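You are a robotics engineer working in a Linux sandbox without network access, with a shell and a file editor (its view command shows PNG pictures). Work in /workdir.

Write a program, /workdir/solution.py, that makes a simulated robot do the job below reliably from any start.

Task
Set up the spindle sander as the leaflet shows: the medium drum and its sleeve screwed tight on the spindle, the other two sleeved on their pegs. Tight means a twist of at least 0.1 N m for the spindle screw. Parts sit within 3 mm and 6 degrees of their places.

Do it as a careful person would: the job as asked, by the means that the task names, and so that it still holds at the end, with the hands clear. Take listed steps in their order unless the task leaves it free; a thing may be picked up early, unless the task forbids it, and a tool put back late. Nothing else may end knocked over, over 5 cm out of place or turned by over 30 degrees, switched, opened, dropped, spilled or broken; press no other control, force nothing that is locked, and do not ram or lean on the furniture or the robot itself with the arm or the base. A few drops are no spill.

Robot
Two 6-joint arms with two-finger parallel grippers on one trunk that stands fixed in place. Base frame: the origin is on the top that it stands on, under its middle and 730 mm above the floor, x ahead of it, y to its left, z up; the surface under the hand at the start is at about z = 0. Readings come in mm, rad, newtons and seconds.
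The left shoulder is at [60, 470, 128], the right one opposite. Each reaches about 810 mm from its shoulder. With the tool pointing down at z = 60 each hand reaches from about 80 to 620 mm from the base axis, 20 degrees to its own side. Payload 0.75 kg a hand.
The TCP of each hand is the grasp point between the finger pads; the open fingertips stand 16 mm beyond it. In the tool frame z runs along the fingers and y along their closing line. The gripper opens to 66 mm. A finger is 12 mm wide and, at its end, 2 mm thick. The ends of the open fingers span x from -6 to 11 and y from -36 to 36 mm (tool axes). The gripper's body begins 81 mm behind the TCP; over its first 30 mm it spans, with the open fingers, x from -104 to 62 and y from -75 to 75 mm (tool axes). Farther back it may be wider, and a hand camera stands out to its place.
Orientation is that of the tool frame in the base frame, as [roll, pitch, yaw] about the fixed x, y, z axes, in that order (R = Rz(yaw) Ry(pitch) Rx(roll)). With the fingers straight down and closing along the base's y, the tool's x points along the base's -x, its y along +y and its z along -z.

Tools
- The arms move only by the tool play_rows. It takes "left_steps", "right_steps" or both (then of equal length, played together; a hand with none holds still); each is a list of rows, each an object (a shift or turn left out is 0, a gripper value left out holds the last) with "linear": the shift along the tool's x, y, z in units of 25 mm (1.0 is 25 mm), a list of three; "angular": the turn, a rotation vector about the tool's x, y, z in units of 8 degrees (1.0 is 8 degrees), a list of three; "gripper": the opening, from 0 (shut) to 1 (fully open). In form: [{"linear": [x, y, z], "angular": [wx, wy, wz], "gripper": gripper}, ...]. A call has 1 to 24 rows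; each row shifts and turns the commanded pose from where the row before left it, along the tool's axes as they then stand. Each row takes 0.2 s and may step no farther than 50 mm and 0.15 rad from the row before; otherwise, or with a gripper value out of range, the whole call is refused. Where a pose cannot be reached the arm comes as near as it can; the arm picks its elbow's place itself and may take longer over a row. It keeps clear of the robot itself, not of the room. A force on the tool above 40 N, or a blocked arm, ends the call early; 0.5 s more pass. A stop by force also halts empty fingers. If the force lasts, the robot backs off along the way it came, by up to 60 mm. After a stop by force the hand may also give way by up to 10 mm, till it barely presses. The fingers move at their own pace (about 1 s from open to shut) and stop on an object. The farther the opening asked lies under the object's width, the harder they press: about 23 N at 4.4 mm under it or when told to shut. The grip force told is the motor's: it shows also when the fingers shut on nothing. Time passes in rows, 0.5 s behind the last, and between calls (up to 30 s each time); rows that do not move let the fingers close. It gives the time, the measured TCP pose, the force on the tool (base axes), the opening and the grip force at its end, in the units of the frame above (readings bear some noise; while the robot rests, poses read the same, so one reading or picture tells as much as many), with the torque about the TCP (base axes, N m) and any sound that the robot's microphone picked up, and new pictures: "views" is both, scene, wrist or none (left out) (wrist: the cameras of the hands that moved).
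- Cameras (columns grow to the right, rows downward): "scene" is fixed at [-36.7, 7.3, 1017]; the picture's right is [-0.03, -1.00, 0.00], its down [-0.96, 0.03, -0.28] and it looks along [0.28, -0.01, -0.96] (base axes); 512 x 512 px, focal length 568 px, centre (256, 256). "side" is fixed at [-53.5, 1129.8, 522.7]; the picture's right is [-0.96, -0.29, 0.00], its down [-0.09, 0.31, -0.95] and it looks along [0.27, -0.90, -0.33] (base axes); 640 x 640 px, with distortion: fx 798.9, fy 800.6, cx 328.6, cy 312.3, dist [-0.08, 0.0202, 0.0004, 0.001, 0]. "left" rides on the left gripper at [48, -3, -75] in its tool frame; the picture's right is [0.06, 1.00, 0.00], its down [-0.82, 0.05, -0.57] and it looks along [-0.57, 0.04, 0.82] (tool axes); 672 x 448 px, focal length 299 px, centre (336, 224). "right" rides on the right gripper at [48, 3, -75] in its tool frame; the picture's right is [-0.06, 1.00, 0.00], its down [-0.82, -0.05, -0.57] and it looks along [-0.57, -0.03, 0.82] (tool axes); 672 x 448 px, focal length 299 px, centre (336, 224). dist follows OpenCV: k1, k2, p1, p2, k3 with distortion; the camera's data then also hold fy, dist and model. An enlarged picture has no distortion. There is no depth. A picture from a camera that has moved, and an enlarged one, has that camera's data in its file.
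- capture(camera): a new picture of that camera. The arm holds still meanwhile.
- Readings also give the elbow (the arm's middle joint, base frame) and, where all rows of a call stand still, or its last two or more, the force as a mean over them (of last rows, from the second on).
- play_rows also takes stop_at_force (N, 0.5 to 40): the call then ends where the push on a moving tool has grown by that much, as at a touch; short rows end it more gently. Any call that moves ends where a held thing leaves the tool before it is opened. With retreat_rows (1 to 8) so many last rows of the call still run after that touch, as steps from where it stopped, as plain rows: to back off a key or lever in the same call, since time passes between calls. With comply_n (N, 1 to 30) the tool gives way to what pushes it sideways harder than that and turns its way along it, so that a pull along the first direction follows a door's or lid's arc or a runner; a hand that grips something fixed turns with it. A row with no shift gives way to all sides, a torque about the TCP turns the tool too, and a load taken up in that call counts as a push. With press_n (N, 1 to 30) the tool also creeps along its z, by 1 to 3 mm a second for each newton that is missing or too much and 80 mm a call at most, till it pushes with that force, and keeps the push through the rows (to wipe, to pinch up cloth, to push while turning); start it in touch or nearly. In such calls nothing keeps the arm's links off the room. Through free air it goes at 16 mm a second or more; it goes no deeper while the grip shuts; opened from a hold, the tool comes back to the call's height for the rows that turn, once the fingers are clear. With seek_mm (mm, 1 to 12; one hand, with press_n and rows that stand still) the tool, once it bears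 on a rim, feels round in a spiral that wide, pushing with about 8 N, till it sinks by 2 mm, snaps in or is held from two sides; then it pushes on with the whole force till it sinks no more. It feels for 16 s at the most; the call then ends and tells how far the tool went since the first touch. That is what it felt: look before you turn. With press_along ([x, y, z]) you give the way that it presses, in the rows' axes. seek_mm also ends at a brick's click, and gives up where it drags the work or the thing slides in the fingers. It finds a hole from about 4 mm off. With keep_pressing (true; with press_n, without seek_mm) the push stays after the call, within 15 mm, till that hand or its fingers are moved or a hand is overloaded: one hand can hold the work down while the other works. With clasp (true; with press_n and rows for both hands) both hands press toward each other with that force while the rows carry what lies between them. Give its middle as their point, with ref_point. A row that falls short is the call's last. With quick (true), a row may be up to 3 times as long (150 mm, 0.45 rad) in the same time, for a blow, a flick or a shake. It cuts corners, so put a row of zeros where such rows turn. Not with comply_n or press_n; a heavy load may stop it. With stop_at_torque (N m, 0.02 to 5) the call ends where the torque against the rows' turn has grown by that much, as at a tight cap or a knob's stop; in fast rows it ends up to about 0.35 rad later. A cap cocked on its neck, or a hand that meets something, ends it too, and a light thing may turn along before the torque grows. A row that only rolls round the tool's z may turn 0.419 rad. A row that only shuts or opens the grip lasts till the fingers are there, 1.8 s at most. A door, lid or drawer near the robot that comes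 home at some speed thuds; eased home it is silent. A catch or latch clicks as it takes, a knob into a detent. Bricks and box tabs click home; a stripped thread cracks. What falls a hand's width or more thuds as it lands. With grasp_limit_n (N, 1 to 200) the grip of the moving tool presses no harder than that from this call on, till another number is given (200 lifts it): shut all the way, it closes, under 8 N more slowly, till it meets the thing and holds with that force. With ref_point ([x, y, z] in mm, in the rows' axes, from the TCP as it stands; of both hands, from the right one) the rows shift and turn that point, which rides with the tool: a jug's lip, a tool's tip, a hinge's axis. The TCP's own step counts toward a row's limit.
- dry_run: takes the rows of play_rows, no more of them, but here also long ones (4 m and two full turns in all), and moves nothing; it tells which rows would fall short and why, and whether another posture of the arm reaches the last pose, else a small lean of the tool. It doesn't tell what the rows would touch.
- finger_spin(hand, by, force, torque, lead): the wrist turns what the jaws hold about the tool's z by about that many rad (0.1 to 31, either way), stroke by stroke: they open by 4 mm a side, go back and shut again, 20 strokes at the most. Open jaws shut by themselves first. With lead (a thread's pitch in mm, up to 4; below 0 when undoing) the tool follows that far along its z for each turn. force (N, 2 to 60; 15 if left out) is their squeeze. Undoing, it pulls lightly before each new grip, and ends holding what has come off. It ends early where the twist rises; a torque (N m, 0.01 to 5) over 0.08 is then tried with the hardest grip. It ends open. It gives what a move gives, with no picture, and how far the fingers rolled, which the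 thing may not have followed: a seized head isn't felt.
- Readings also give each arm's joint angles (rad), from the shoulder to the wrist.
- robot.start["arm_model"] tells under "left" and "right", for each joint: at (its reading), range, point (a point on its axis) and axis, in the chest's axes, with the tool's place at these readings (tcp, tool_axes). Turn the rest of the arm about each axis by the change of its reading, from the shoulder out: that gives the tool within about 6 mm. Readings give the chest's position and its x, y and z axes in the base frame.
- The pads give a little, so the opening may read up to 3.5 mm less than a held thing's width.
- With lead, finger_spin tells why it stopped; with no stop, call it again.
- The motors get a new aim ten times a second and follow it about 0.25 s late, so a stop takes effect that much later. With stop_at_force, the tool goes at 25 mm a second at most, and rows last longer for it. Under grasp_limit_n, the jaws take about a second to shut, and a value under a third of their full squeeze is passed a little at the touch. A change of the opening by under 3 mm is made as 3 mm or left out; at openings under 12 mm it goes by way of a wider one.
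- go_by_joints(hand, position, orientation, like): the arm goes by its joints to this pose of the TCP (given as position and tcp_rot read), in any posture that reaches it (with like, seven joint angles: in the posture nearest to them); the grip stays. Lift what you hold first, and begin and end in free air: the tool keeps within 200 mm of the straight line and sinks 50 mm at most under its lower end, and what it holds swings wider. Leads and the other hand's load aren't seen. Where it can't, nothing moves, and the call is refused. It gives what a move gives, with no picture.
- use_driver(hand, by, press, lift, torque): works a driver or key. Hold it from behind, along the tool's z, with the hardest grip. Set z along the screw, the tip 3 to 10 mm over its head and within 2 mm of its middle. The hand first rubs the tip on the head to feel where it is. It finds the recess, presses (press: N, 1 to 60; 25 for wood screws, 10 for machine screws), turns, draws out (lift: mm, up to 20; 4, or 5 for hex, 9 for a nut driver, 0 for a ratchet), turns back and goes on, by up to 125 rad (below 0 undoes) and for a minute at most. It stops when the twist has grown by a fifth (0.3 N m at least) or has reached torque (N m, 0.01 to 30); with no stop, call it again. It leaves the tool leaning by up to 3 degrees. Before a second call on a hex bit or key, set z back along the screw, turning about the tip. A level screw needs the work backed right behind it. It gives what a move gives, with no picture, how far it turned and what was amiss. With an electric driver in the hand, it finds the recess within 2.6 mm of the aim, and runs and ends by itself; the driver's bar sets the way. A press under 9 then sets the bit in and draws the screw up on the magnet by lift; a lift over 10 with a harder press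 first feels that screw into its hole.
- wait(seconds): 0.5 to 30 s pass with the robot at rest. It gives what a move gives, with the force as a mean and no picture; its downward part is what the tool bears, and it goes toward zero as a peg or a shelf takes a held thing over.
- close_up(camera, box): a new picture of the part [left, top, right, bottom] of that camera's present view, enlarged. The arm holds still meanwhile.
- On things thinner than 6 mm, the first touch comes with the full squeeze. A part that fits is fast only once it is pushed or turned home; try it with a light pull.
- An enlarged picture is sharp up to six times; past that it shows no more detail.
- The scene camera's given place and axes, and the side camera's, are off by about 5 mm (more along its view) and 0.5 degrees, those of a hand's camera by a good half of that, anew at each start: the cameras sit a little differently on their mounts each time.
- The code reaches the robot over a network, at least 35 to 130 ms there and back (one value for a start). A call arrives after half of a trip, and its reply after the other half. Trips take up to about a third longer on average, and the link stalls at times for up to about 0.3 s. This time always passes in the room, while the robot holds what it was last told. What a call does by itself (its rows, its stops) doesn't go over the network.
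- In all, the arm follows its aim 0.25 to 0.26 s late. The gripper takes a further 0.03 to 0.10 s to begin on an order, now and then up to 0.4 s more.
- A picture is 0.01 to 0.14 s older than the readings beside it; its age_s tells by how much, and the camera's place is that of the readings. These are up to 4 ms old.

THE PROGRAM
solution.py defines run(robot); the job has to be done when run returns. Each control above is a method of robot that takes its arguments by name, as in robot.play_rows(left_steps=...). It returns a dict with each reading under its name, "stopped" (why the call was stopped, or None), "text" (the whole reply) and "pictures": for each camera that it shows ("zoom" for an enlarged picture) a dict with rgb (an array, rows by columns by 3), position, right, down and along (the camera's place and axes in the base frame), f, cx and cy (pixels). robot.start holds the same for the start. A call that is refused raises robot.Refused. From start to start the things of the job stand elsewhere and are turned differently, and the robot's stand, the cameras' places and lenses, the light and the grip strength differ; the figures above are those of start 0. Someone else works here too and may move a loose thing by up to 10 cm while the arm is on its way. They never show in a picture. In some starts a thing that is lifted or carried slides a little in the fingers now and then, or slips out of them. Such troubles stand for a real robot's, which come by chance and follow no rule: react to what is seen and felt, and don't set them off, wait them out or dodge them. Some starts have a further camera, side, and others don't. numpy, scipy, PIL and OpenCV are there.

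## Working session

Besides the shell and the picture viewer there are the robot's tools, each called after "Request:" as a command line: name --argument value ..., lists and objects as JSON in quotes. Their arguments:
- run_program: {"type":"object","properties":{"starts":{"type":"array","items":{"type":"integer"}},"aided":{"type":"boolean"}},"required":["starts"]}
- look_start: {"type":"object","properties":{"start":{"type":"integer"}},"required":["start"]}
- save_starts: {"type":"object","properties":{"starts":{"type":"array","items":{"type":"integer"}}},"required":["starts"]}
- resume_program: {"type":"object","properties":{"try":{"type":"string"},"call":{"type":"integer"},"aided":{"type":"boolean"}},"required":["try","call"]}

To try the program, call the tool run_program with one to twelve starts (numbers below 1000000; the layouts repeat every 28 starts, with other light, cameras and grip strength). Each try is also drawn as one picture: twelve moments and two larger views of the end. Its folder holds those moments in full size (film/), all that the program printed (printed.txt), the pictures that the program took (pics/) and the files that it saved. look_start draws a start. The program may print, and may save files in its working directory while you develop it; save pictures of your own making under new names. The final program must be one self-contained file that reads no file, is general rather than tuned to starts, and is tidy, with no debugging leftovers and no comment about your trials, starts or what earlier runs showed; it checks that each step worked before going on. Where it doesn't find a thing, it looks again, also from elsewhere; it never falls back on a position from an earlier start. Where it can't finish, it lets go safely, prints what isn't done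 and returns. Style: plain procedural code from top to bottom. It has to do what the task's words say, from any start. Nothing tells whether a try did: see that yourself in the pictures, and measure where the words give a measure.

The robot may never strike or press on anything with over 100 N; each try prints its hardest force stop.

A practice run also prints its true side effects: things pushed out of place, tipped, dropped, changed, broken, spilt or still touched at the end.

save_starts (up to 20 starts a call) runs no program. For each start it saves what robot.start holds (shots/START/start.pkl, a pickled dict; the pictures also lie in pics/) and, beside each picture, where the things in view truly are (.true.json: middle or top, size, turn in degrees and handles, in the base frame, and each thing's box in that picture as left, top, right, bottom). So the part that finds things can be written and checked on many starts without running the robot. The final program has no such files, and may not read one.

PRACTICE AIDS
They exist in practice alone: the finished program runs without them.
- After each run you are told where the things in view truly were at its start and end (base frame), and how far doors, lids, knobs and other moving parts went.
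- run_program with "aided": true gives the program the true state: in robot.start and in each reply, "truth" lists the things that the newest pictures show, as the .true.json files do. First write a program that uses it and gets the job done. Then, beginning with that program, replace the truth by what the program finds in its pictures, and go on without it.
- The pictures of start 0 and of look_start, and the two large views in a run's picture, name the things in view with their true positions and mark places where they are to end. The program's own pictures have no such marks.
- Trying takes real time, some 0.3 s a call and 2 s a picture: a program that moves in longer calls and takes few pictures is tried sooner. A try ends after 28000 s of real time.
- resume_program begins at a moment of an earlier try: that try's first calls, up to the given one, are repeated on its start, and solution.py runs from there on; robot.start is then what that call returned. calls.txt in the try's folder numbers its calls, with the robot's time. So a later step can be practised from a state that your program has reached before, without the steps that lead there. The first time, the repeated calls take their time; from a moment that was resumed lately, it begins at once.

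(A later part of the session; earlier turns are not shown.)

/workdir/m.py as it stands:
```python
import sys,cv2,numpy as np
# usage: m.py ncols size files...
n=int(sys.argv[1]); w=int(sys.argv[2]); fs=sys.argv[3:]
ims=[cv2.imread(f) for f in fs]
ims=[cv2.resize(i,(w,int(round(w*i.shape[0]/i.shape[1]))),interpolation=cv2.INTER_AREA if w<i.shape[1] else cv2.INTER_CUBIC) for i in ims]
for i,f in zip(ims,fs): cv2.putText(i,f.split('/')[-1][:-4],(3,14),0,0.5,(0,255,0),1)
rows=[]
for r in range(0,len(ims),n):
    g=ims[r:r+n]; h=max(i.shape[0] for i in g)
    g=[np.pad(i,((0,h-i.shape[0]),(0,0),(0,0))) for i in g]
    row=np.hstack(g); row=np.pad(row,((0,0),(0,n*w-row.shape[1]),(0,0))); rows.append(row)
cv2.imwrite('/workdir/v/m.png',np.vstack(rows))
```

Request:
run_program --starts '[240,241,242,243,244,245,246,247,248,249,250,251]'

```text
start 240: the program ran to its end; ended at 822 s after 507 calls; force stops 0; side effects: none; picture: runs/058_start240/film.png
truly, at the start (base frame, mm): spindle sander middle [189.0, -46.0, 80.0], turned -85.0 degrees; bottom washer middle [349.0, 113.0, 23.0], turned -89.0 degrees; medium rubber drum middle [396.0, 288.0, 47.0], turned -172.0 degrees; medium sanding sleeve middle [450.0, 91.0, 47.0], turned 12.0 degrees; small rubber drum middle [163.0, -231.0, 47.0], turned 44.0 degrees; small sanding sleeve middle [341.0, -267.0, 47.0], turned -171.0 degrees; large rubber drum middle [440.0, -282.0, 47.0], turned -15.0 degrees; large sanding sleeve middle [423.0, -45.0, 47.0], turned 49.0 degrees; throat ring middle [342.0, 198.0, 26.0], turned -89.0 degrees; clamp disc middle [352.0, -410.0, 17.0], turned 138.0 degrees; spindle screw middle [414.0, -217.0, 16.0], turned 1.0 degrees; electric cross screwdriver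 middle [424.0, -415.0, 171.0], turned -89.0 degrees; spindle sander board middle [318.0, -78.0, 12.0], turned -89.0 degrees; way bar (green end pushed in: it drives in; red: o middle [420.0, -415.0, 120.0], slid to 5.0 (shut -5.0, open 5.0); electric cross screwdriver shaft middle [425.0, -415.0, 67.0], turned to -0.0 degrees (shut 0.0, open 360.0); spindle sander leaflet middle [614.0, -45.0, 133.0], turned -93.0 degrees
truly, at the end (base frame, mm): spindle sander middle [189.0, -46.0, 80.0], turned -85.0 degrees; bottom washer middle [186.0, 1.0, 75.0], turned -153.0 degrees; medium rubber drum middle [184.0, 1.0, 112.0], turned -134.0 degrees; medium sanding sleeve middle [184.0, 1.0, 112.0], turned 8.0 degrees; small rubber drum middle [153.0, -138.0, 60.0], turned 69.0 degrees; small sanding sleeve middle [152.0, -138.0, 59.0], turned 174.0 degrees; large rubber drum middle [230.0, -131.0, 63.0], turned 29.0 degrees; large sanding sleeve middle [230.0, -132.0, 63.0], turned -156.0 degrees; throat ring middle [185.0, 1.0, 76.0], turned -126.0 degrees; clamp disc middle [183.0, 1.0, 151.0], turned -64.0 degrees; spindle screw middle [182.0, 1.0, 148.0], turned 105.0 degrees; electric cross screwdriver middle [421.0, -416.0, 171.0], turned -91.0 degrees; way bar (green end pushed in: it drives in; red: o middle [416.0, -416.0, 121.0], slid to 5.0 (shut -5.0, open 5.0); electric cross screwdriver shaft middle [421.0, -415.0, 67.0], turned to -2395.7 degrees (shut 0.0, open 360.0); tool block middle [421.0, -415.0, 47.0], turned -89.0 degrees
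truly, parts that move: way bar (green end pushed in: it drives in; red: o slides from -5 (shut) to 5 (open) mm: 5 at the start, 5 to 5 on the way, 5 at the end; electric cross screwdriver shaft turns from 0 (shut) to 360 (open) degrees: -0 at the start, -2395.7 to 1.1 on the way, -2395.7 at the end
The sander is set up.

start 241: the program ran to its end; ended at 930 s after 552 calls; force stops 0; side effects: none; picture: runs/058_start241/film.png
truly, at the start (base frame, mm): spindle sander middle [351.0, 30.0, 82.0], turned -90.0 degrees; bottom washer middle [426.0, 222.0, 23.0], turned -90.0 degrees; medium rubber drum middle [320.0, 326.0, 47.0], turned -138.0 degrees; medium sanding sleeve middle [516.0, 61.0, 47.0], turned -151.0 degrees; small rubber drum middle [184.0, -7.0, 13.0], turned -90.0 degrees; small sanding sleeve middle [399.0, -315.0, 47.0], turned 92.0 degrees; large rubber drum middle [421.0, -147.0, 47.0], turned 102.0 degrees; large sanding sleeve middle [312.0, -230.0, 47.0], turned -34.0 degrees; throat ring middle [421.0, 307.0, 26.0], turned -90.0 degrees; clamp disc middle [225.0, -142.0, 14.0], turned -79.0 degrees; spindle screw middle [490.0, 268.0, 16.0], turned 123.0 degrees; spindle sander board middle [391.0, 32.0, 12.0], turned -90.0 degrees; electric cross screwdriver middle [490.0, -307.0, 171.0], turned -90.0 degrees; way bar (green end pushed in: it drives in; red: o middle [485.0, -307.0, 120.0], slid to 5.0 (shut -5.0, open 5.0); electric cross screwdriver shaft middle [491.0, -308.0, 67.0], turned to -0.0 degrees (shut 0.0, open 360.0); tool block middle [491.0, -308.0, 47.0], turned -90.0 degrees
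truly, at the end (base frame, mm): spindle sander middle [351.0, 30.0, 82.0], turned -90.0 degrees; bottom washer middle [351.0, 78.0, 76.0], turned -50.0 degrees; medium rubber drum middle [351.0, 77.0, 114.0], turned 62.0 degrees; medium sanding sleeve middle [351.0, 78.0, 113.0], turned -161.0 degrees; small rubber drum middle [305.0, -60.0, 63.0], turned 132.0 degrees; small sanding sleeve middle [305.0, -60.0, 63.0], turned 173.0 degrees; large rubber drum middle [382.0, -60.0, 63.0], turned 135.0 degrees; large sanding sleeve middle [382.0, -60.0, 63.0], turned 76.0 degrees; throat ring middle [351.0, 78.0, 78.0], turned -87.0 degrees; clamp disc middle [351.0, 77.0, 153.0], turned -165.0 degrees; spindle screw middle [351.0, 77.0, 149.0], turned -117.0 degrees; electric cross screwdriver middle [490.0, -305.0, 171.0], turned -90.0 degrees; way bar (green end pushed in: it drives in; red: o middle [483.0, -306.0, 121.0], slid to 5.0 (shut -5.0, open 5.0); electric cross screwdriver shaft middle [487.0, -308.0, 67.0], turned to -2407.2 degrees (shut 0.0, open 360.0); tool block middle [487.0, -308.0, 47.0], turned -90.0 degrees
truly, parts that move: way bar (green end pushed in: it drives in; red: o slides from -5 (shut) to 5 (open) mm: 5 at the start, 5 to 5 on the way, 5 at the end; electric cross screwdriver shaft turns from 0 (shut) to 360 (open) degrees: -0 at the start, -2407.2 to 0.3 on the way, -2407.2 at the end
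The sander is set up.

start 242: the program ran to its end; ended at 893 s after 536 calls; force stops 0; side effects: none; picture: runs/058_start242/film.png
truly, at the start (base frame, mm): spindle sander middle [249.0, -44.0, 82.0], turned 129.0 degrees; bottom washer middle [400.0, 167.0, 23.0], turned -89.0 degrees; medium rubber drum middle [499.0, 121.0, 47.0], turned -126.0 degrees; medium sanding sleeve middle [407.0, 347.0, 47.0], turned 9.0 degrees; small rubber drum middle [214.0, -235.0, 47.0], turned -83.0 degrees; small sanding sleeve middle [445.0, 19.0, 47.0], turned 4.0 degrees; large rubber drum middle [307.0, -316.0, 47.0], turned -117.0 degrees; large sanding sleeve middle [496.0, -228.0, 47.0], turned 42.0 degrees; throat ring middle [394.0, 252.0, 26.0], turned -89.0 degrees; clamp disc middle [482.0, -86.0, 17.0], turned 147.0 degrees; spindle screw middle [432.0, -87.0, 16.0], turned -85.0 degrees; electric cross screwdriver middle [471.0, -362.0, 171.0], turned -89.0 degrees; spindle sander board middle [368.0, -24.0, 12.0], turned -89.0 degrees; way bar (green end pushed in: it drives in; red: o middle [467.0, -362.0, 120.0], slid to 5.0 (shut -5.0, open 5.0); electric cross screwdriver shaft middle [472.0, -362.0, 67.0], turned to -0.0 degrees (shut 0.0, open 360.0); tool block middle [472.0, -362.0, 47.0], turned -89.0 degrees
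truly, at the end (base frame, mm): spindle sander middle [249.0, -44.0, 82.0], turned 129.0 degrees; bottom washer middle [279.0, -81.0, 76.0], turned 152.0 degrees; medium rubber drum middle [279.0, -81.0, 114.0], turned -132.0 degrees; medium sanding sleeve middle [279.0, -81.0, 113.0], turned 49.0 degrees; small rubber drum middle [227.0, 54.0, 63.0], turned -83.0 degrees; small sanding sleeve middle [228.0, 54.0, 63.0], turned -59.0 degrees; large rubber drum middle [167.0, 4.0, 63.0], turned 168.0 degrees; large sanding sleeve middle [167.0, 4.0, 63.0], turned 25.0 degrees; throat ring middle [279.0, -81.0, 78.0], turned 65.0 degrees; clamp disc middle [279.0, -81.0, 153.0], turned 7.0 degrees; spindle screw middle [279.0, -81.0, 149.0], turned 170.0 degrees; electric cross screwdriver middle [472.0, -365.0, 171.0], turned -90.0 degrees; way bar (green end pushed in: it drives in; red: o middle [465.0, -364.0, 121.0], slid to 5.0 (shut -5.0, open 5.0); electric cross screwdriver shaft middle [469.0, -363.0, 67.0], turned to -2561.9 degrees (shut 0.0, open 360.0); tool block middle [469.0, -363.0, 47.0], turned -89.0 degrees
truly, parts that move: way bar (green end pushed in: it drives in; red: o slides from -5 (shut) to 5 (open) mm: 5 at the start, 5 to 5 on the way, 5 at the end; electric cross screwdriver shaft turns from 0 (shut) to 360 (open) degrees: -0 at the start, -2562 to 0.3 on the way, -2561.9 at the end
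The sander is set up.

start 243: the program ran to its end; ended at 935 s after 533 calls; force stops 0; side effects: none; picture: runs/058_start243/film.png
truly, at the start (base frame, mm): spindle sander middle [253.0, -101.0, 80.0], turned -4.0 degrees; bottom washer middle [374.0, 152.0, 23.0], turned -91.0 degrees; medium rubber drum middle [282.0, 122.0, 47.0], turned 147.0 degrees; medium sanding sleeve middle [367.0, 77.0, 47.0], turned 5.0 degrees; small rubber drum middle [370.0, -233.0, 47.0], turned -124.0 degrees; small sanding sleeve middle [454.0, -81.0, 47.0], turned -62.0 degrees; large rubber drum middle [475.0, 50.0, 47.0], turned -7.0 degrees; large sanding sleeve middle [448.0, -164.0, 47.0], turned -79.0 degrees; throat ring middle [370.0, 237.0, 26.0], turned -91.0 degrees; clamp disc middle [297.0, -280.0, 17.0], turned -96.0 degrees; spindle screw middle [285.0, 69.0, 16.0], turned 83.0 degrees; spindle sander board middle [337.0, -37.0, 12.0], turned -91.0 degrees; electric cross screwdriver middle [433.0, -378.0, 171.0], turned -91.0 degrees; way bar (green end pushed in: it drives in; red: o middle [428.0, -378.0, 120.0], slid to 5.0 (shut -5.0, open 5.0); electric cross screwdriver shaft middle [433.0, -378.0, 67.0], turned to -0.0 degrees (shut 0.0, open 360.0); spindle sander leaflet middle [637.0, -68.0, 133.0], turned -92.0 degrees
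truly, at the end (base frame, mm): spindle sander middle [253.0, -100.0, 80.0], turned -4.0 degrees; bottom washer middle [206.0, -97.0, 74.0], turned -61.0 degrees; medium rubber drum middle [205.0, -97.0, 111.0], turned 89.0 degrees; medium sanding sleeve middle [205.0, -97.0, 111.0], turned 16.0 degrees; small rubber drum middle [341.0, -151.0, 63.0], turned -56.0 degrees; small sanding sleeve middle [341.0, -151.0, 62.0], turned -9.0 degrees; large rubber drum middle [345.0, -73.0, 63.0], turned -96.0 degrees; large sanding sleeve middle [345.0, -74.0, 62.0], turned 19.0 degrees; throat ring middle [206.0, -97.0, 76.0], turned -157.0 degrees; clamp disc middle [204.0, -97.0, 150.0], turned -78.0 degrees; spindle screw middle [205.0, -97.0, 147.0], turned 38.0 degrees; electric cross screwdriver middle [432.0, -380.0, 171.0], turned -91.0 degrees; way bar (green end pushed in: it drives in; red: o middle [426.0, -380.0, 121.0], slid to 5.0 (shut -5.0, open 5.0); electric cross screwdriver shaft middle [431.0, -379.0, 67.0], turned to -2530.9 degrees (shut 0.0, open 360.0); tool block middle [430.0, -379.0, 47.0], turned -91.0 degrees
truly, parts that move: way bar (green end pushed in: it drives in; red: o slides from -5 (shut) to 5 (open) mm: 5 at the start, 5 to 5 on the way, 5 at the end; electric cross screwdriver shaft turns from 0 (shut) to 360 (open) degrees: -0 at the start, -2530.9 to 0.3 on the way, -2530.9 at the end
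The sander is set up.

start 244: the program ran to its end; ended at 1031 s after 586 calls; force stops 0; side effects: none; picture: runs/058_start244/film.png
truly, at the start (base frame, mm): spindle sander middle [389.0, 21.0, 82.0], turned -179.0 degrees; bottom washer middle [391.0, 175.0, 23.0], turned -89.0 degrees; medium rubber drum middle [510.0, 332.0, 47.0], turned -82.0 degrees; medium sanding sleeve middle [433.0, 333.0, 47.0], turned 14.0 degrees; small rubber drum middle [361.0, -320.0, 47.0], turned 139.0 degrees; small sanding sleeve middle [223.0, -254.0, 47.0], turned -83.0 degrees; large rubber drum middle [327.0, -106.0, 47.0], turned 102.0 degrees; large sanding sleeve middle [443.0, -226.0, 47.0], turned 34.0 degrees; throat ring middle [385.0, 260.0, 26.0], turned -89.0 degrees; clamp disc middle [218.0, -108.0, 17.0], turned 61.0 degrees; spindle screw middle [489.0, 175.0, 16.0], turned 26.0 degrees; spindle sander board middle [358.0, -15.0, 12.0], turned -89.0 degrees; electric cross screwdriver middle [461.0, -353.0, 171.0], turned -89.0 degrees; way bar (green end pushed in: it drives in; red: o middle [456.0, -353.0, 120.0], slid to 5.0 (shut -5.0, open 5.0); electric cross screwdriver shaft middle [462.0, -354.0, 67.0], turned to -0.0 degrees (shut 0.0, open 360.0); spindle sander leaflet middle [650.0, -138.0, 133.0], turned -92.0 degrees
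truly, at the end (base frame, mm): spindle sander middle [390.0, 21.0, 82.0], turned -179.0 degrees; bottom washer middle [437.0, 22.0, 76.0], turned -65.0 degrees; medium rubber drum middle [437.0, 22.0, 114.0], turned 20.0 degrees; medium sanding sleeve middle [438.0, 22.0, 113.0], turned -83.0 degrees; small rubber drum middle [300.0, 64.0, 63.0], turned -180.0 degrees; small sanding sleeve middle [300.0, 65.0, 63.0], turned 31.0 degrees; large rubber drum middle [301.0, -13.0, 63.0], turned 33.0 degrees; large sanding sleeve middle [301.0, -13.0, 63.0], turned -51.0 degrees; throat ring middle [437.0, 22.0, 78.0], turned 99.0 degrees; clamp disc middle [437.0, 22.0, 153.0], turned 151.0 degrees; spindle screw middle [437.0, 22.0, 149.0], turned -100.0 degrees; electric cross screwdriver middle [460.0, -353.0, 171.0], turned -90.0 degrees; way bar (green end pushed in: it drives in; red: o middle [455.0, -354.0, 120.0], slid to 5.0 (shut -5.0, open 5.0); electric cross screwdriver shaft middle [460.0, -355.0, 67.0], turned to -2597.0 degrees (shut 0.0, open 360.0); tool block middle [460.0, -355.0, 47.0], turned -90.0 degrees
truly, parts that move: way bar (green end pushed in: it drives in; red: o slides from -5 (shut) to 5 (open) mm: 5 at the start, 5 to 5 on the way, 5 at the end; electric cross screwdriver shaft turns from 0 (shut) to 360 (open) degrees: -0 at the start, -2597.1 to -0 on the way, -2597 at the end
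The sander is set up.

start 245: the program ran to its end; ended at 982 s after 567 calls; force stops 0; side effects: none; picture: runs/058_start245/film.png
truly, at the start (base frame, mm): spindle sander middle [162.0, -67.0, 79.0], turned -105.0 degrees; bottom washer middle [366.0, 107.0, 23.0], turned -89.0 degrees; medium rubber drum middle [289.0, 159.0, 47.0], turned 19.0 degrees; medium sanding sleeve middle [440.0, 240.0, 47.0], turned -12.0 degrees; small rubber drum middle [387.0, -119.0, 47.0], turned 63.0 degrees; small sanding sleeve middle [367.0, -359.0, 47.0], turned 32.0 degrees; large rubber drum middle [407.0, -182.0, 47.0], turned -72.0 degrees; large sanding sleeve middle [319.0, -287.0, 47.0], turned 126.0 degrees; throat ring middle [360.0, 192.0, 26.0], turned -89.0 degrees; clamp disc middle [212.0, -282.0, 17.0], turned -20.0 degrees; spindle screw middle [459.0, -88.0, 16.0], turned -47.0 degrees; spindle sander board middle [333.0, -84.0, 12.0], turned -89.0 degrees; electric cross screwdriver middle [437.0, -422.0, 171.0], turned -89.0 degrees; way bar (green end pushed in: it drives in; red: o middle [432.0, -422.0, 120.0], slid to 5.0 (shut -5.0, open 5.0); spindle sander leaflet middle [616.0, -149.0, 133.0], turned -91.0 degrees; electric cross screwdriver shaft middle [438.0, -422.0, 67.0], turned to -0.0 degrees (shut 0.0, open 360.0)
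truly, at the end (base frame, mm): spindle sander middle [162.0, -67.0, 79.0], turned -104.0 degrees; bottom washer middle [174.0, -20.0, 74.0], turned 7.0 degrees; medium rubber drum middle [169.0, -20.0, 112.0], turned 96.0 degrees; medium sanding sleeve middle [169.0, -20.0, 111.0], turned 45.0 degrees; small rubber drum middle [99.0, -142.0, 53.0], turned -173.0 degrees; small sanding sleeve middle [99.0, -141.0, 53.0], turned -168.0 degrees; large rubber drum middle [173.0, -161.0, 62.0], turned -97.0 degrees; large sanding sleeve middle [173.0, -161.0, 61.0], turned 98.0 degrees; throat ring middle [173.0, -20.0, 76.0], turned -66.0 degrees; clamp disc middle [165.0, -20.0, 151.0], turned -4.0 degrees; spindle screw middle [165.0, -20.0, 147.0], turned -166.0 degrees; electric cross screwdriver middle [439.0, -424.0, 171.0], turned -91.0 degrees; way bar (green end pushed in: it drives in; red: o middle [432.0, -423.0, 121.0], slid to 5.0 (shut -5.0, open 5.0); electric cross screwdriver shaft middle [436.0, -423.0, 67.0], turned to -2585.2 degrees (shut 0.0, open 360.0); tool block middle [436.0, -422.0, 47.0], turned -89.0 degrees
truly, parts that move: way bar (green end pushed in: it drives in; red: o slides from -5 (shut) to 5 (open) mm: 5 at the start, 5 to 5 on the way, 5 at the end; electric cross screwdriver shaft turns from 0 (shut) to 360 (open) degrees: -0 at the start, -2585.2 to 1 on the way, -2585.2 at the end
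The sander is set up.

start 246: the program ran to its end; ended at 817 s after 496 calls; force stops 0; side effects: none; picture: runs/058_start246/film.png
truly, at the start (base frame, mm): spindle sander middle [286.0, -36.0, 82.0], turned -89.0 degrees; bottom washer middle [356.0, 158.0, 23.0], turned -89.0 degrees; medium rubber drum middle [523.0, 319.0, 19.0], turned 91.0 degrees; medium sanding sleeve middle [263.0, 245.0, 47.0], turned -163.0 degrees; small rubber drum middle [123.0, -126.0, 13.0], turned -89.0 degrees; small sanding sleeve middle [338.0, -241.0, 47.0], turned -53.0 degrees; large rubber drum middle [248.0, -322.0, 47.0], turned -119.0 degrees; large sanding sleeve middle [412.0, -254.0, 47.0], turned 94.0 degrees; throat ring middle [349.0, 243.0, 26.0], turned -89.0 degrees; clamp disc middle [175.0, -264.0, 17.0], turned -142.0 degrees; spindle screw middle [233.0, 191.0, 16.0], turned -87.0 degrees; spindle sander board middle [326.0, -33.0, 12.0], turned -89.0 degrees; spindle sander leaflet middle [614.0, -102.0, 133.0], turned -90.0 degrees; electric cross screwdriver middle [433.0, -370.0, 171.0], turned -89.0 degrees; tool block middle [435.0, -370.0, 47.0], turned -89.0 degrees
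truly, at the end (base frame, mm): spindle sander middle [286.0, -36.0, 82.0], turned -89.0 degrees; bottom washer middle [285.0, 11.0, 76.0], turned -55.0 degrees; medium rubber drum middle [285.0, 12.0, 114.0], turned 170.0 degrees; medium sanding sleeve middle [285.0, 11.0, 113.0], turned -153.0 degrees; small rubber drum middle [244.0, -126.0, 63.0], turned 93.0 degrees; small sanding sleeve middle [244.0, -126.0, 63.0], turned -66.0 degrees; large rubber drum middle [321.0, -125.0, 63.0], turned -82.0 degrees; large sanding sleeve middle [321.0, -125.0, 63.0], turned 16.0 degrees; throat ring middle [286.0, 11.0, 78.0], turned -73.0 degrees; clamp disc middle [285.0, 12.0, 153.0], turned -33.0 degrees; spindle screw middle [285.0, 11.0, 149.0], turned -98.0 degrees; electric cross screwdriver middle [430.0, -369.0, 171.0], turned -89.0 degrees; way bar (green end pushed in: it drives in; red: o middle [425.0, -370.0, 120.0], slid to 5.0 (shut -5.0, open 5.0); electric cross screwdriver shaft middle [430.0, -371.0, 67.0], turned to -2476.4 degrees (shut 0.0, open 360.0); tool block middle [430.0, -371.0, 47.0], turned -89.0 degrees
truly, parts that move: way bar (green end pushed in: it drives in; red: o slides from -5 (shut) to 5 (open) mm: 5 at the start, 5 to 5 on the way, 5 at the end; electric cross screwdriver shaft turns from 0 (shut) to 360 (open) degrees: -0 at the start, -2476.5 to -0 on the way, -2476.4 at the end
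The sander is set up.

start 247: the program ran to its end; ended at 851 s after 515 calls; force stops 0; side effects: none; picture: runs/058_start247/film.png
truly, at the start (base frame, mm): spindle sander middle [217.0, -97.0, 82.0], turned 73.0 degrees; bottom washer middle [395.0, 204.0, 23.0], turned -89.0 degrees; medium rubber drum middle [298.0, 196.0, 47.0], turned 60.0 degrees; medium sanding sleeve middle [375.0, 385.0, 47.0], turned -26.0 degrees; small rubber drum middle [458.0, 51.0, 47.0], turned -6.0 degrees; small sanding sleeve middle [397.0, -319.0, 47.0], turned -105.0 degrees; large rubber drum middle [423.0, 121.0, 47.0], turned -135.0 degrees; large sanding sleeve middle [421.0, -220.0, 47.0], turned 162.0 degrees; throat ring middle [389.0, 289.0, 26.0], turned -89.0 degrees; clamp disc middle [466.0, -6.0, 17.0], turned 35.0 degrees; spindle screw middle [350.0, 85.0, 16.0], turned 15.0 degrees; spindle sander board middle [364.0, 14.0, 12.0], turned -89.0 degrees; electric cross screwdriver middle [468.0, -324.0, 171.0], turned -89.0 degrees; way bar (green end pushed in: it drives in; red: o middle [464.0, -324.0, 120.0], slid to 5.0 (shut -5.0, open 5.0); electric cross screwdriver shaft middle [469.0, -324.0, 67.0], turned to -0.0 degrees (shut 0.0, open 360.0); tool block middle [470.0, -324.0, 47.0], turned -89.0 degrees
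truly, at the end (base frame, mm): spindle sander middle [216.0, -97.0, 82.0], turned 73.0 degrees; bottom washer middle [202.0, -143.0, 74.0], turned -84.0 degrees; medium rubber drum middle [198.0, -143.0, 111.0], turned -98.0 degrees; medium sanding sleeve middle [198.0, -143.0, 111.0], turned 13.0 degrees; small rubber drum middle [288.0, -25.0, 72.0], turned -67.0 degrees; small sanding sleeve middle [287.0, -25.0, 72.0], turned 49.0 degrees; large rubber drum middle [214.0, -2.0, 64.0], turned 144.0 degrees; large sanding sleeve middle [214.0, -1.0, 64.0], turned -50.0 degrees; throat ring middle [202.0, -143.0, 76.0], turned -65.0 degrees; clamp disc middle [193.0, -144.0, 150.0], turned 104.0 degrees; spindle screw middle [194.0, -143.0, 147.0], turned 113.0 degrees; electric cross screwdriver middle [470.0, -327.0, 171.0], turned -90.0 degrees; way bar (green end pushed in: it drives in; red: o middle [464.0, -326.0, 121.0], slid to 5.0 (shut -5.0, open 5.0); electric cross screwdriver shaft middle [468.0, -325.0, 67.0], turned to -2352.0 degrees (shut 0.0, open 360.0); tool block middle [468.0, -325.0, 47.0], turned -89.0 degrees
truly, parts that move: way bar (green end pushed in: it drives in; red: o slides from -5 (shut) to 5 (open) mm: 5 at the start, 5 to 5 on the way, 5 at the end; electric cross screwdriver shaft turns from 0 (shut) to 360 (open) degrees: -0 at the start, -2352 to 0.2 on the way, -2352 at the end
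The sander is set up.

start 248: the program ran to its end; ended at 886 s after 512 calls; force stops 0; side effects: none; picture: runs/058_start248/film.png
truly, at the start (base frame, mm): spindle sander middle [325.0, -75.0, 82.0], turned -87.0 degrees; bottom washer middle [389.0, 121.0, 23.0], turned -87.0 degrees; medium rubber drum middle [288.0, 216.0, 47.0], turned 63.0 degrees; medium sanding sleeve middle [503.0, 241.0, 47.0], turned -110.0 degrees; small rubber drum middle [355.0, -328.0, 47.0], turned 132.0 degrees; small sanding sleeve middle [510.0, -47.0, 47.0], turned 23.0 degrees; large rubber drum middle [388.0, -418.0, 47.0], turned 123.0 degrees; large sanding sleeve middle [479.0, -216.0, 47.0], turned -107.0 degrees; throat ring middle [379.0, 206.0, 26.0], turned -87.0 degrees; clamp disc middle [283.0, -342.0, 17.0], turned 105.0 degrees; spindle screw middle [214.0, -15.0, 16.0], turned -136.0 degrees; spindle sander board middle [365.0, -70.0, 12.0], turned -87.0 degrees; electric cross screwdriver middle [483.0, -404.0, 171.0], turned -87.0 degrees; way bar (green end pushed in: it drives in; red: o middle [479.0, -404.0, 120.0], slid to 5.0 (shut -5.0, open 5.0); electric cross screwdriver shaft middle [484.0, -404.0, 67.0], turned to -0.0 degrees (shut 0.0, open 360.0); tool block middle [485.0, -404.0, 47.0], turned -87.0 degrees
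truly, at the end (base frame, mm): spindle sander middle [325.0, -75.0, 82.0], turned -87.0 degrees; bottom washer middle [323.0, -28.0, 76.0], turned -56.0 degrees; medium rubber drum middle [323.0, -27.0, 114.0], turned 104.0 degrees; medium sanding sleeve middle [323.0, -27.0, 113.0], turned -119.0 degrees; small rubber drum middle [285.0, -166.0, 63.0], turned 150.0 degrees; small sanding sleeve middle [285.0, -166.0, 63.0], turned -3.0 degrees; large rubber drum middle [363.0, -163.0, 63.0], turned 166.0 degrees; large sanding sleeve middle [363.0, -163.0, 63.0], turned -68.0 degrees; throat ring middle [322.0, -28.0, 78.0], turned -125.0 degrees; clamp disc middle [323.0, -28.0, 153.0], turned 85.0 degrees; spindle screw middle [323.0, -28.0, 149.0], turned -115.0 degrees; electric cross screwdriver middle [479.0, -402.0, 171.0], turned -88.0 degrees; way bar (green end pushed in: it drives in; red: o middle [475.0, -403.0, 120.0], slid to 5.0 (shut -5.0, open 5.0); electric cross screwdriver shaft middle [481.0, -404.0, 67.0], turned to -2573.5 degrees (shut 0.0, open 360.0); tool block middle [481.0, -404.0, 47.0], turned -87.0 degrees
truly, parts that move: way bar (green end pushed in: it drives in; red: o slides from -5 (shut) to 5 (open) mm: 5 at the start, 5 to 5 on the way, 5 at the end; electric cross screwdriver shaft turns from 0 (shut) to 360 (open) degrees: -0 at the start, -2573.5 to 0.2 on the way, -2573.5 at the end
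The sander is set up.

start 249: the program ran to its end; ended at 1035 s after 605 calls; force stops 0; side effects: none; picture: runs/058_start249/film.png
truly, at the start (base frame, mm): spindle sander middle [221.0, -29.0, 82.0], turned 109.0 degrees; bottom washer middle [393.0, 198.0, 23.0], turned -91.0 degrees; medium rubber drum middle [378.0, 380.0, 47.0], turned -150.0 degrees; medium sanding sleeve middle [505.0, 363.0, 47.0], turned 26.0 degrees; small rubber drum middle [432.0, -78.0, 47.0], turned -48.0 degrees; small sanding sleeve middle [570.0, -266.0, 15.0], turned -92.0 degrees; large rubber drum middle [445.0, 59.0, 47.0], turned 90.0 degrees; large sanding sleeve middle [419.0, -174.0, 47.0], turned -177.0 degrees; throat ring middle [390.0, 283.0, 26.0], turned -91.0 degrees; clamp disc middle [331.0, -294.0, 17.0], turned -101.0 degrees; spindle screw middle [522.0, -60.0, 4.0], turned 24.0 degrees; spindle sander board middle [355.0, 9.0, 12.0], turned -91.0 degrees; electric cross screwdriver middle [448.0, -333.0, 171.0], turned -91.0 degrees; way bar (green end pushed in: it drives in; red: o middle [443.0, -333.0, 120.0], slid to 5.0 (shut -5.0, open 5.0); electric cross screwdriver shaft middle [448.0, -333.0, 67.0], turned to -0.0 degrees (shut 0.0, open 360.0); tool block middle [449.0, -333.0, 47.0], turned -91.0 degrees
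truly, at the end (base frame, mm): spindle sander middle [221.0, -29.0, 82.0], turned 109.0 degrees; bottom washer middle [237.0, -74.0, 76.0], turned -59.0 degrees; medium rubber drum middle [237.0, -74.0, 114.0], turned -60.0 degrees; medium sanding sleeve middle [237.0, -74.0, 113.0], turned 90.0 degrees; small rubber drum middle [235.0, 70.0, 63.0], turned -61.0 degrees; small sanding sleeve middle [235.0, 70.0, 63.0], turned 161.0 degrees; large rubber drum middle [162.0, 46.0, 63.0], turned 58.0 degrees; large sanding sleeve middle [162.0, 46.0, 63.0], turned 139.0 degrees; throat ring middle [237.0, -73.0, 78.0], turned 31.0 degrees; clamp disc middle [236.0, -73.0, 153.0], turned -66.0 degrees; spindle screw middle [237.0, -74.0, 149.0], turned -45.0 degrees; electric cross screwdriver middle [446.0, -332.0, 171.0], turned -91.0 degrees; way bar (green end pushed in: it drives in; red: o middle [441.0, -332.0, 121.0], slid to 5.0 (shut -5.0, open 5.0); electric cross screwdriver shaft middle [446.0, -333.0, 67.0], turned to -2333.9 degrees (shut 0.0, open 360.0); tool block middle [446.0, -333.0, 47.0], turned -91.0 degrees
truly, parts that move: way bar (green end pushed in: it drives in; red: o slides from -5 (shut) to 5 (open) mm: 5 at the start, 5 to 5 on the way, 5 at the end; electric cross screwdriver shaft turns from 0 (shut) to 360 (open) degrees: -0 at the start, -2333.9 to -0 on the way, -2333.9 at the end
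The sander is set up.

start 250: the program ran to its end; ended at 1042 s after 611 calls; force stops 0; side effects: none; picture: runs/058_start250/film.png
truly, at the start (base frame, mm): spindle sander middle [212.0, -246.0, 82.0], turned 108.0 degrees; bottom washer middle [372.0, 177.0, 23.0], turned -88.0 degrees; medium rubber drum middle [450.0, 342.0, 47.0], turned -43.0 degrees; medium sanding sleeve middle [311.0, 129.0, 47.0], turned -91.0 degrees; small rubber drum middle [375.0, 31.0, 47.0], turned -171.0 degrees; small sanding sleeve middle [454.0, 3.0, 47.0], turned -171.0 degrees; large rubber drum middle [380.0, -163.0, 47.0], turned -120.0 degrees; large sanding sleeve middle [464.0, -230.0, 47.0], turned -88.0 degrees; throat ring middle [364.0, 262.0, 26.0], turned -88.0 degrees; clamp disc middle [433.0, -54.0, 17.0], turned -5.0 degrees; spindle screw middle [294.0, 230.0, 16.0], turned 144.0 degrees; electric cross screwdriver middle [457.0, -350.0, 171.0], turned -88.0 degrees; spindle sander board middle [345.0, -14.0, 12.0], turned -88.0 degrees; way bar (green end pushed in: it drives in; red: o middle [453.0, -350.0, 120.0], slid to 5.0 (shut -5.0, open 5.0); electric cross screwdriver shaft middle [458.0, -350.0, 67.0], turned to -0.0 degrees (shut 0.0, open 360.0); tool block middle [458.0, -350.0, 47.0], turned -88.0 degrees
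truly, at the end (base frame, mm): spindle sander middle [212.0, -246.0, 82.0], turned 108.0 degrees; bottom washer middle [227.0, -292.0, 76.0], turned -2.0 degrees; medium rubber drum middle [227.0, -291.0, 114.0], turned -108.0 degrees; medium sanding sleeve middle [227.0, -291.0, 113.0], turned -8.0 degrees; small rubber drum middle [229.0, -148.0, 63.0], turned 146.0 degrees; small sanding sleeve middle [229.0, -148.0, 63.0], turned -21.0 degrees; large rubber drum middle [154.0, -170.0, 63.0], turned 140.0 degrees; large sanding sleeve middle [155.0, -171.0, 63.0], turned -153.0 degrees; throat ring middle [227.0, -291.0, 78.0], turned -148.0 degrees; clamp disc middle [227.0, -291.0, 153.0], turned -50.0 degrees; spindle screw middle [227.0, -292.0, 149.0], turned 156.0 degrees; electric cross screwdriver middle [455.0, -348.0, 171.0], turned -88.0 degrees; way bar (green end pushed in: it drives in; red: o middle [450.0, -349.0, 121.0], slid to 5.0 (shut -5.0, open 5.0); electric cross screwdriver shaft middle [455.0, -350.0, 67.0], turned to -2463.4 degrees (shut 0.0, open 360.0); tool block middle [455.0, -350.0, 47.0], turned -88.0 degrees
truly, parts that move: way bar (green end pushed in: it drives in; red: o slides from -5 (shut) to 5 (open) mm: 5 at the start, 5 to 5 on the way, 5 at the end; electric cross screwdriver shaft turns from 0 (shut) to 360 (open) degrees: -0 at the start, -2463.4 to -0 on the way, -2463.4 at the end
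The sander is set up.

start 251: the program ran to its end; ended at 837 s after 483 calls; force stops 0; side effects: none; picture: runs/058_start251/film.png
truly, at the start (base frame, mm): spindle sander middle [228.0, -10.0, 80.0], turned 176.0 degrees; bottom washer middle [370.0, 180.0, 23.0], turned -85.0 degrees; medium rubber drum middle [441.0, 233.0, 47.0], turned 157.0 degrees; medium sanding sleeve middle [225.0, 180.0, 47.0], turned 152.0 degrees; small rubber drum middle [254.0, -278.0, 47.0], turned -172.0 degrees; small sanding sleeve middle [379.0, -127.0, 47.0], turned 100.0 degrees; large rubber drum middle [483.0, -228.0, 47.0], turned 119.0 degrees; large sanding sleeve middle [423.0, 3.0, 47.0], turned -97.0 degrees; throat ring middle [357.0, 264.0, 26.0], turned -85.0 degrees; clamp disc middle [299.0, -148.0, 17.0], turned 73.0 degrees; spindle screw middle [419.0, 291.0, 16.0], turned 77.0 degrees; spindle sander board middle [352.0, -12.0, 12.0], turned -85.0 degrees; electric cross screwdriver middle [482.0, -341.0, 171.0], turned -85.0 degrees; way bar (green end pushed in: it drives in; red: o middle [477.0, -342.0, 120.0], slid to 5.0 (shut -5.0, open 5.0); tool block middle [483.0, -342.0, 47.0], turned -85.0 degrees; spindle sander leaflet middle [673.0, -128.0, 133.0], turned -91.0 degrees
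truly, at the end (base frame, mm): spindle sander middle [228.0, -10.0, 80.0], turned 176.0 degrees; bottom washer middle [275.0, -13.0, 75.0], turned -78.0 degrees; medium rubber drum middle [275.0, -13.0, 113.0], turned 100.0 degrees; medium sanding sleeve middle [275.0, -13.0, 112.0], turned 154.0 degrees; small rubber drum middle [143.0, 41.0, 59.0], turned -159.0 degrees; small sanding sleeve middle [143.0, 42.0, 58.0], turned -145.0 degrees; large rubber drum middle [137.0, -36.0, 59.0], turned 29.0 degrees; large sanding sleeve middle [137.0, -36.0, 58.0], turned -167.0 degrees; throat ring middle [276.0, -13.0, 77.0], turned 0.0 degrees; clamp disc middle [274.0, -13.0, 152.0], turned -136.0 degrees; spindle screw middle [274.0, -14.0, 148.0], turned -122.0 degrees; electric cross screwdriver middle [481.0, -340.0, 171.0], turned -85.0 degrees; way bar (green end pushed in: it drives in; red: o middle [476.0, -342.0, 121.0], slid to 5.0 (shut -5.0, open 5.0); electric cross screwdriver shaft middle [480.0, -342.0, 67.0], turned to -2507.4 degrees (shut 0.0, open 360.0); tool block middle [480.0, -343.0, 47.0], turned -85.0 degrees
truly, parts that move: way bar (green end pushed in: it drives in; red: o slides from -5 (shut) to 5 (open) mm: 5 at the start, 5 to 5 on the way, 5 at the end; electric cross screwdriver shaft turns from 0 (shut) to 360 (open) degrees: -0 at the start, -2507.4 to -0 on the way, -2507.4 at the end
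The sander is set up.
```

```bash
cd /workdir; cmp solution.py runs/058_start251/solution.py && cmp solution.py runs/057_start227/solution.py && echo "solution.py is the tried file"; cat runs/05[78]_start*/printed.txt | sort | uniq -c; ls runs/058_start247/film | tail -1; python3 m.py 4 320 $(for s in 240 241 242 243 244 245 246 247 248 249 250 251; do ls runs/058_start$s/film/11_*; done)
```

```text
solution.py is the tried file
     24 The sander is set up.
      1 The washer slipped out of the fingers.
11_851s.png
```

View /workdir/v/m.png

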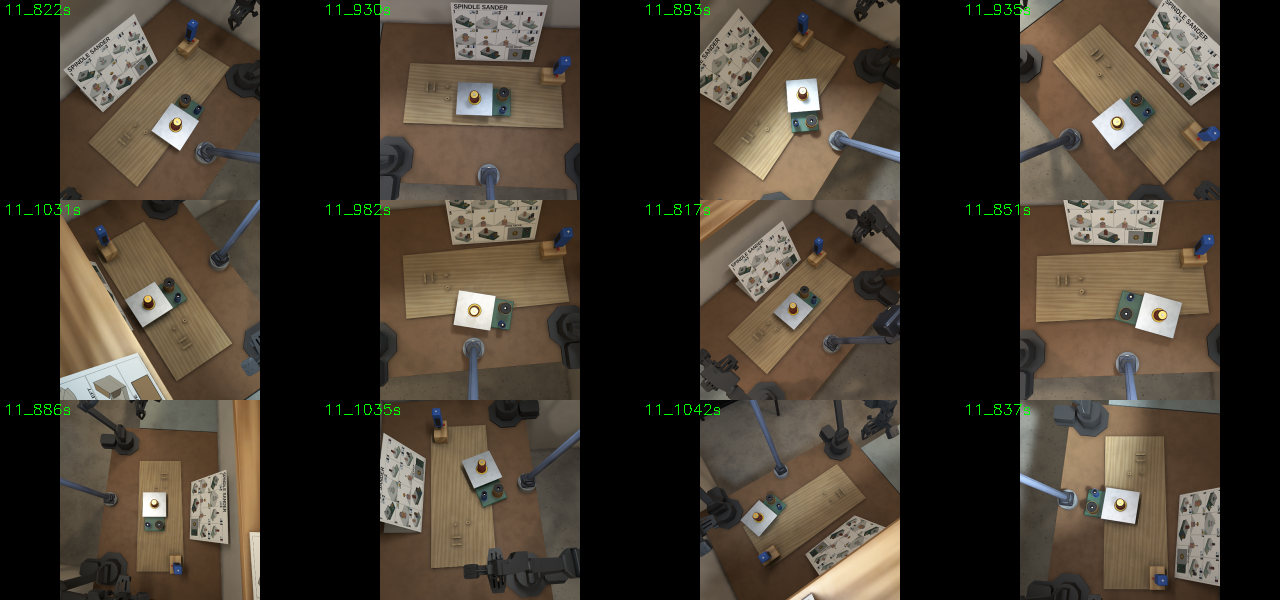

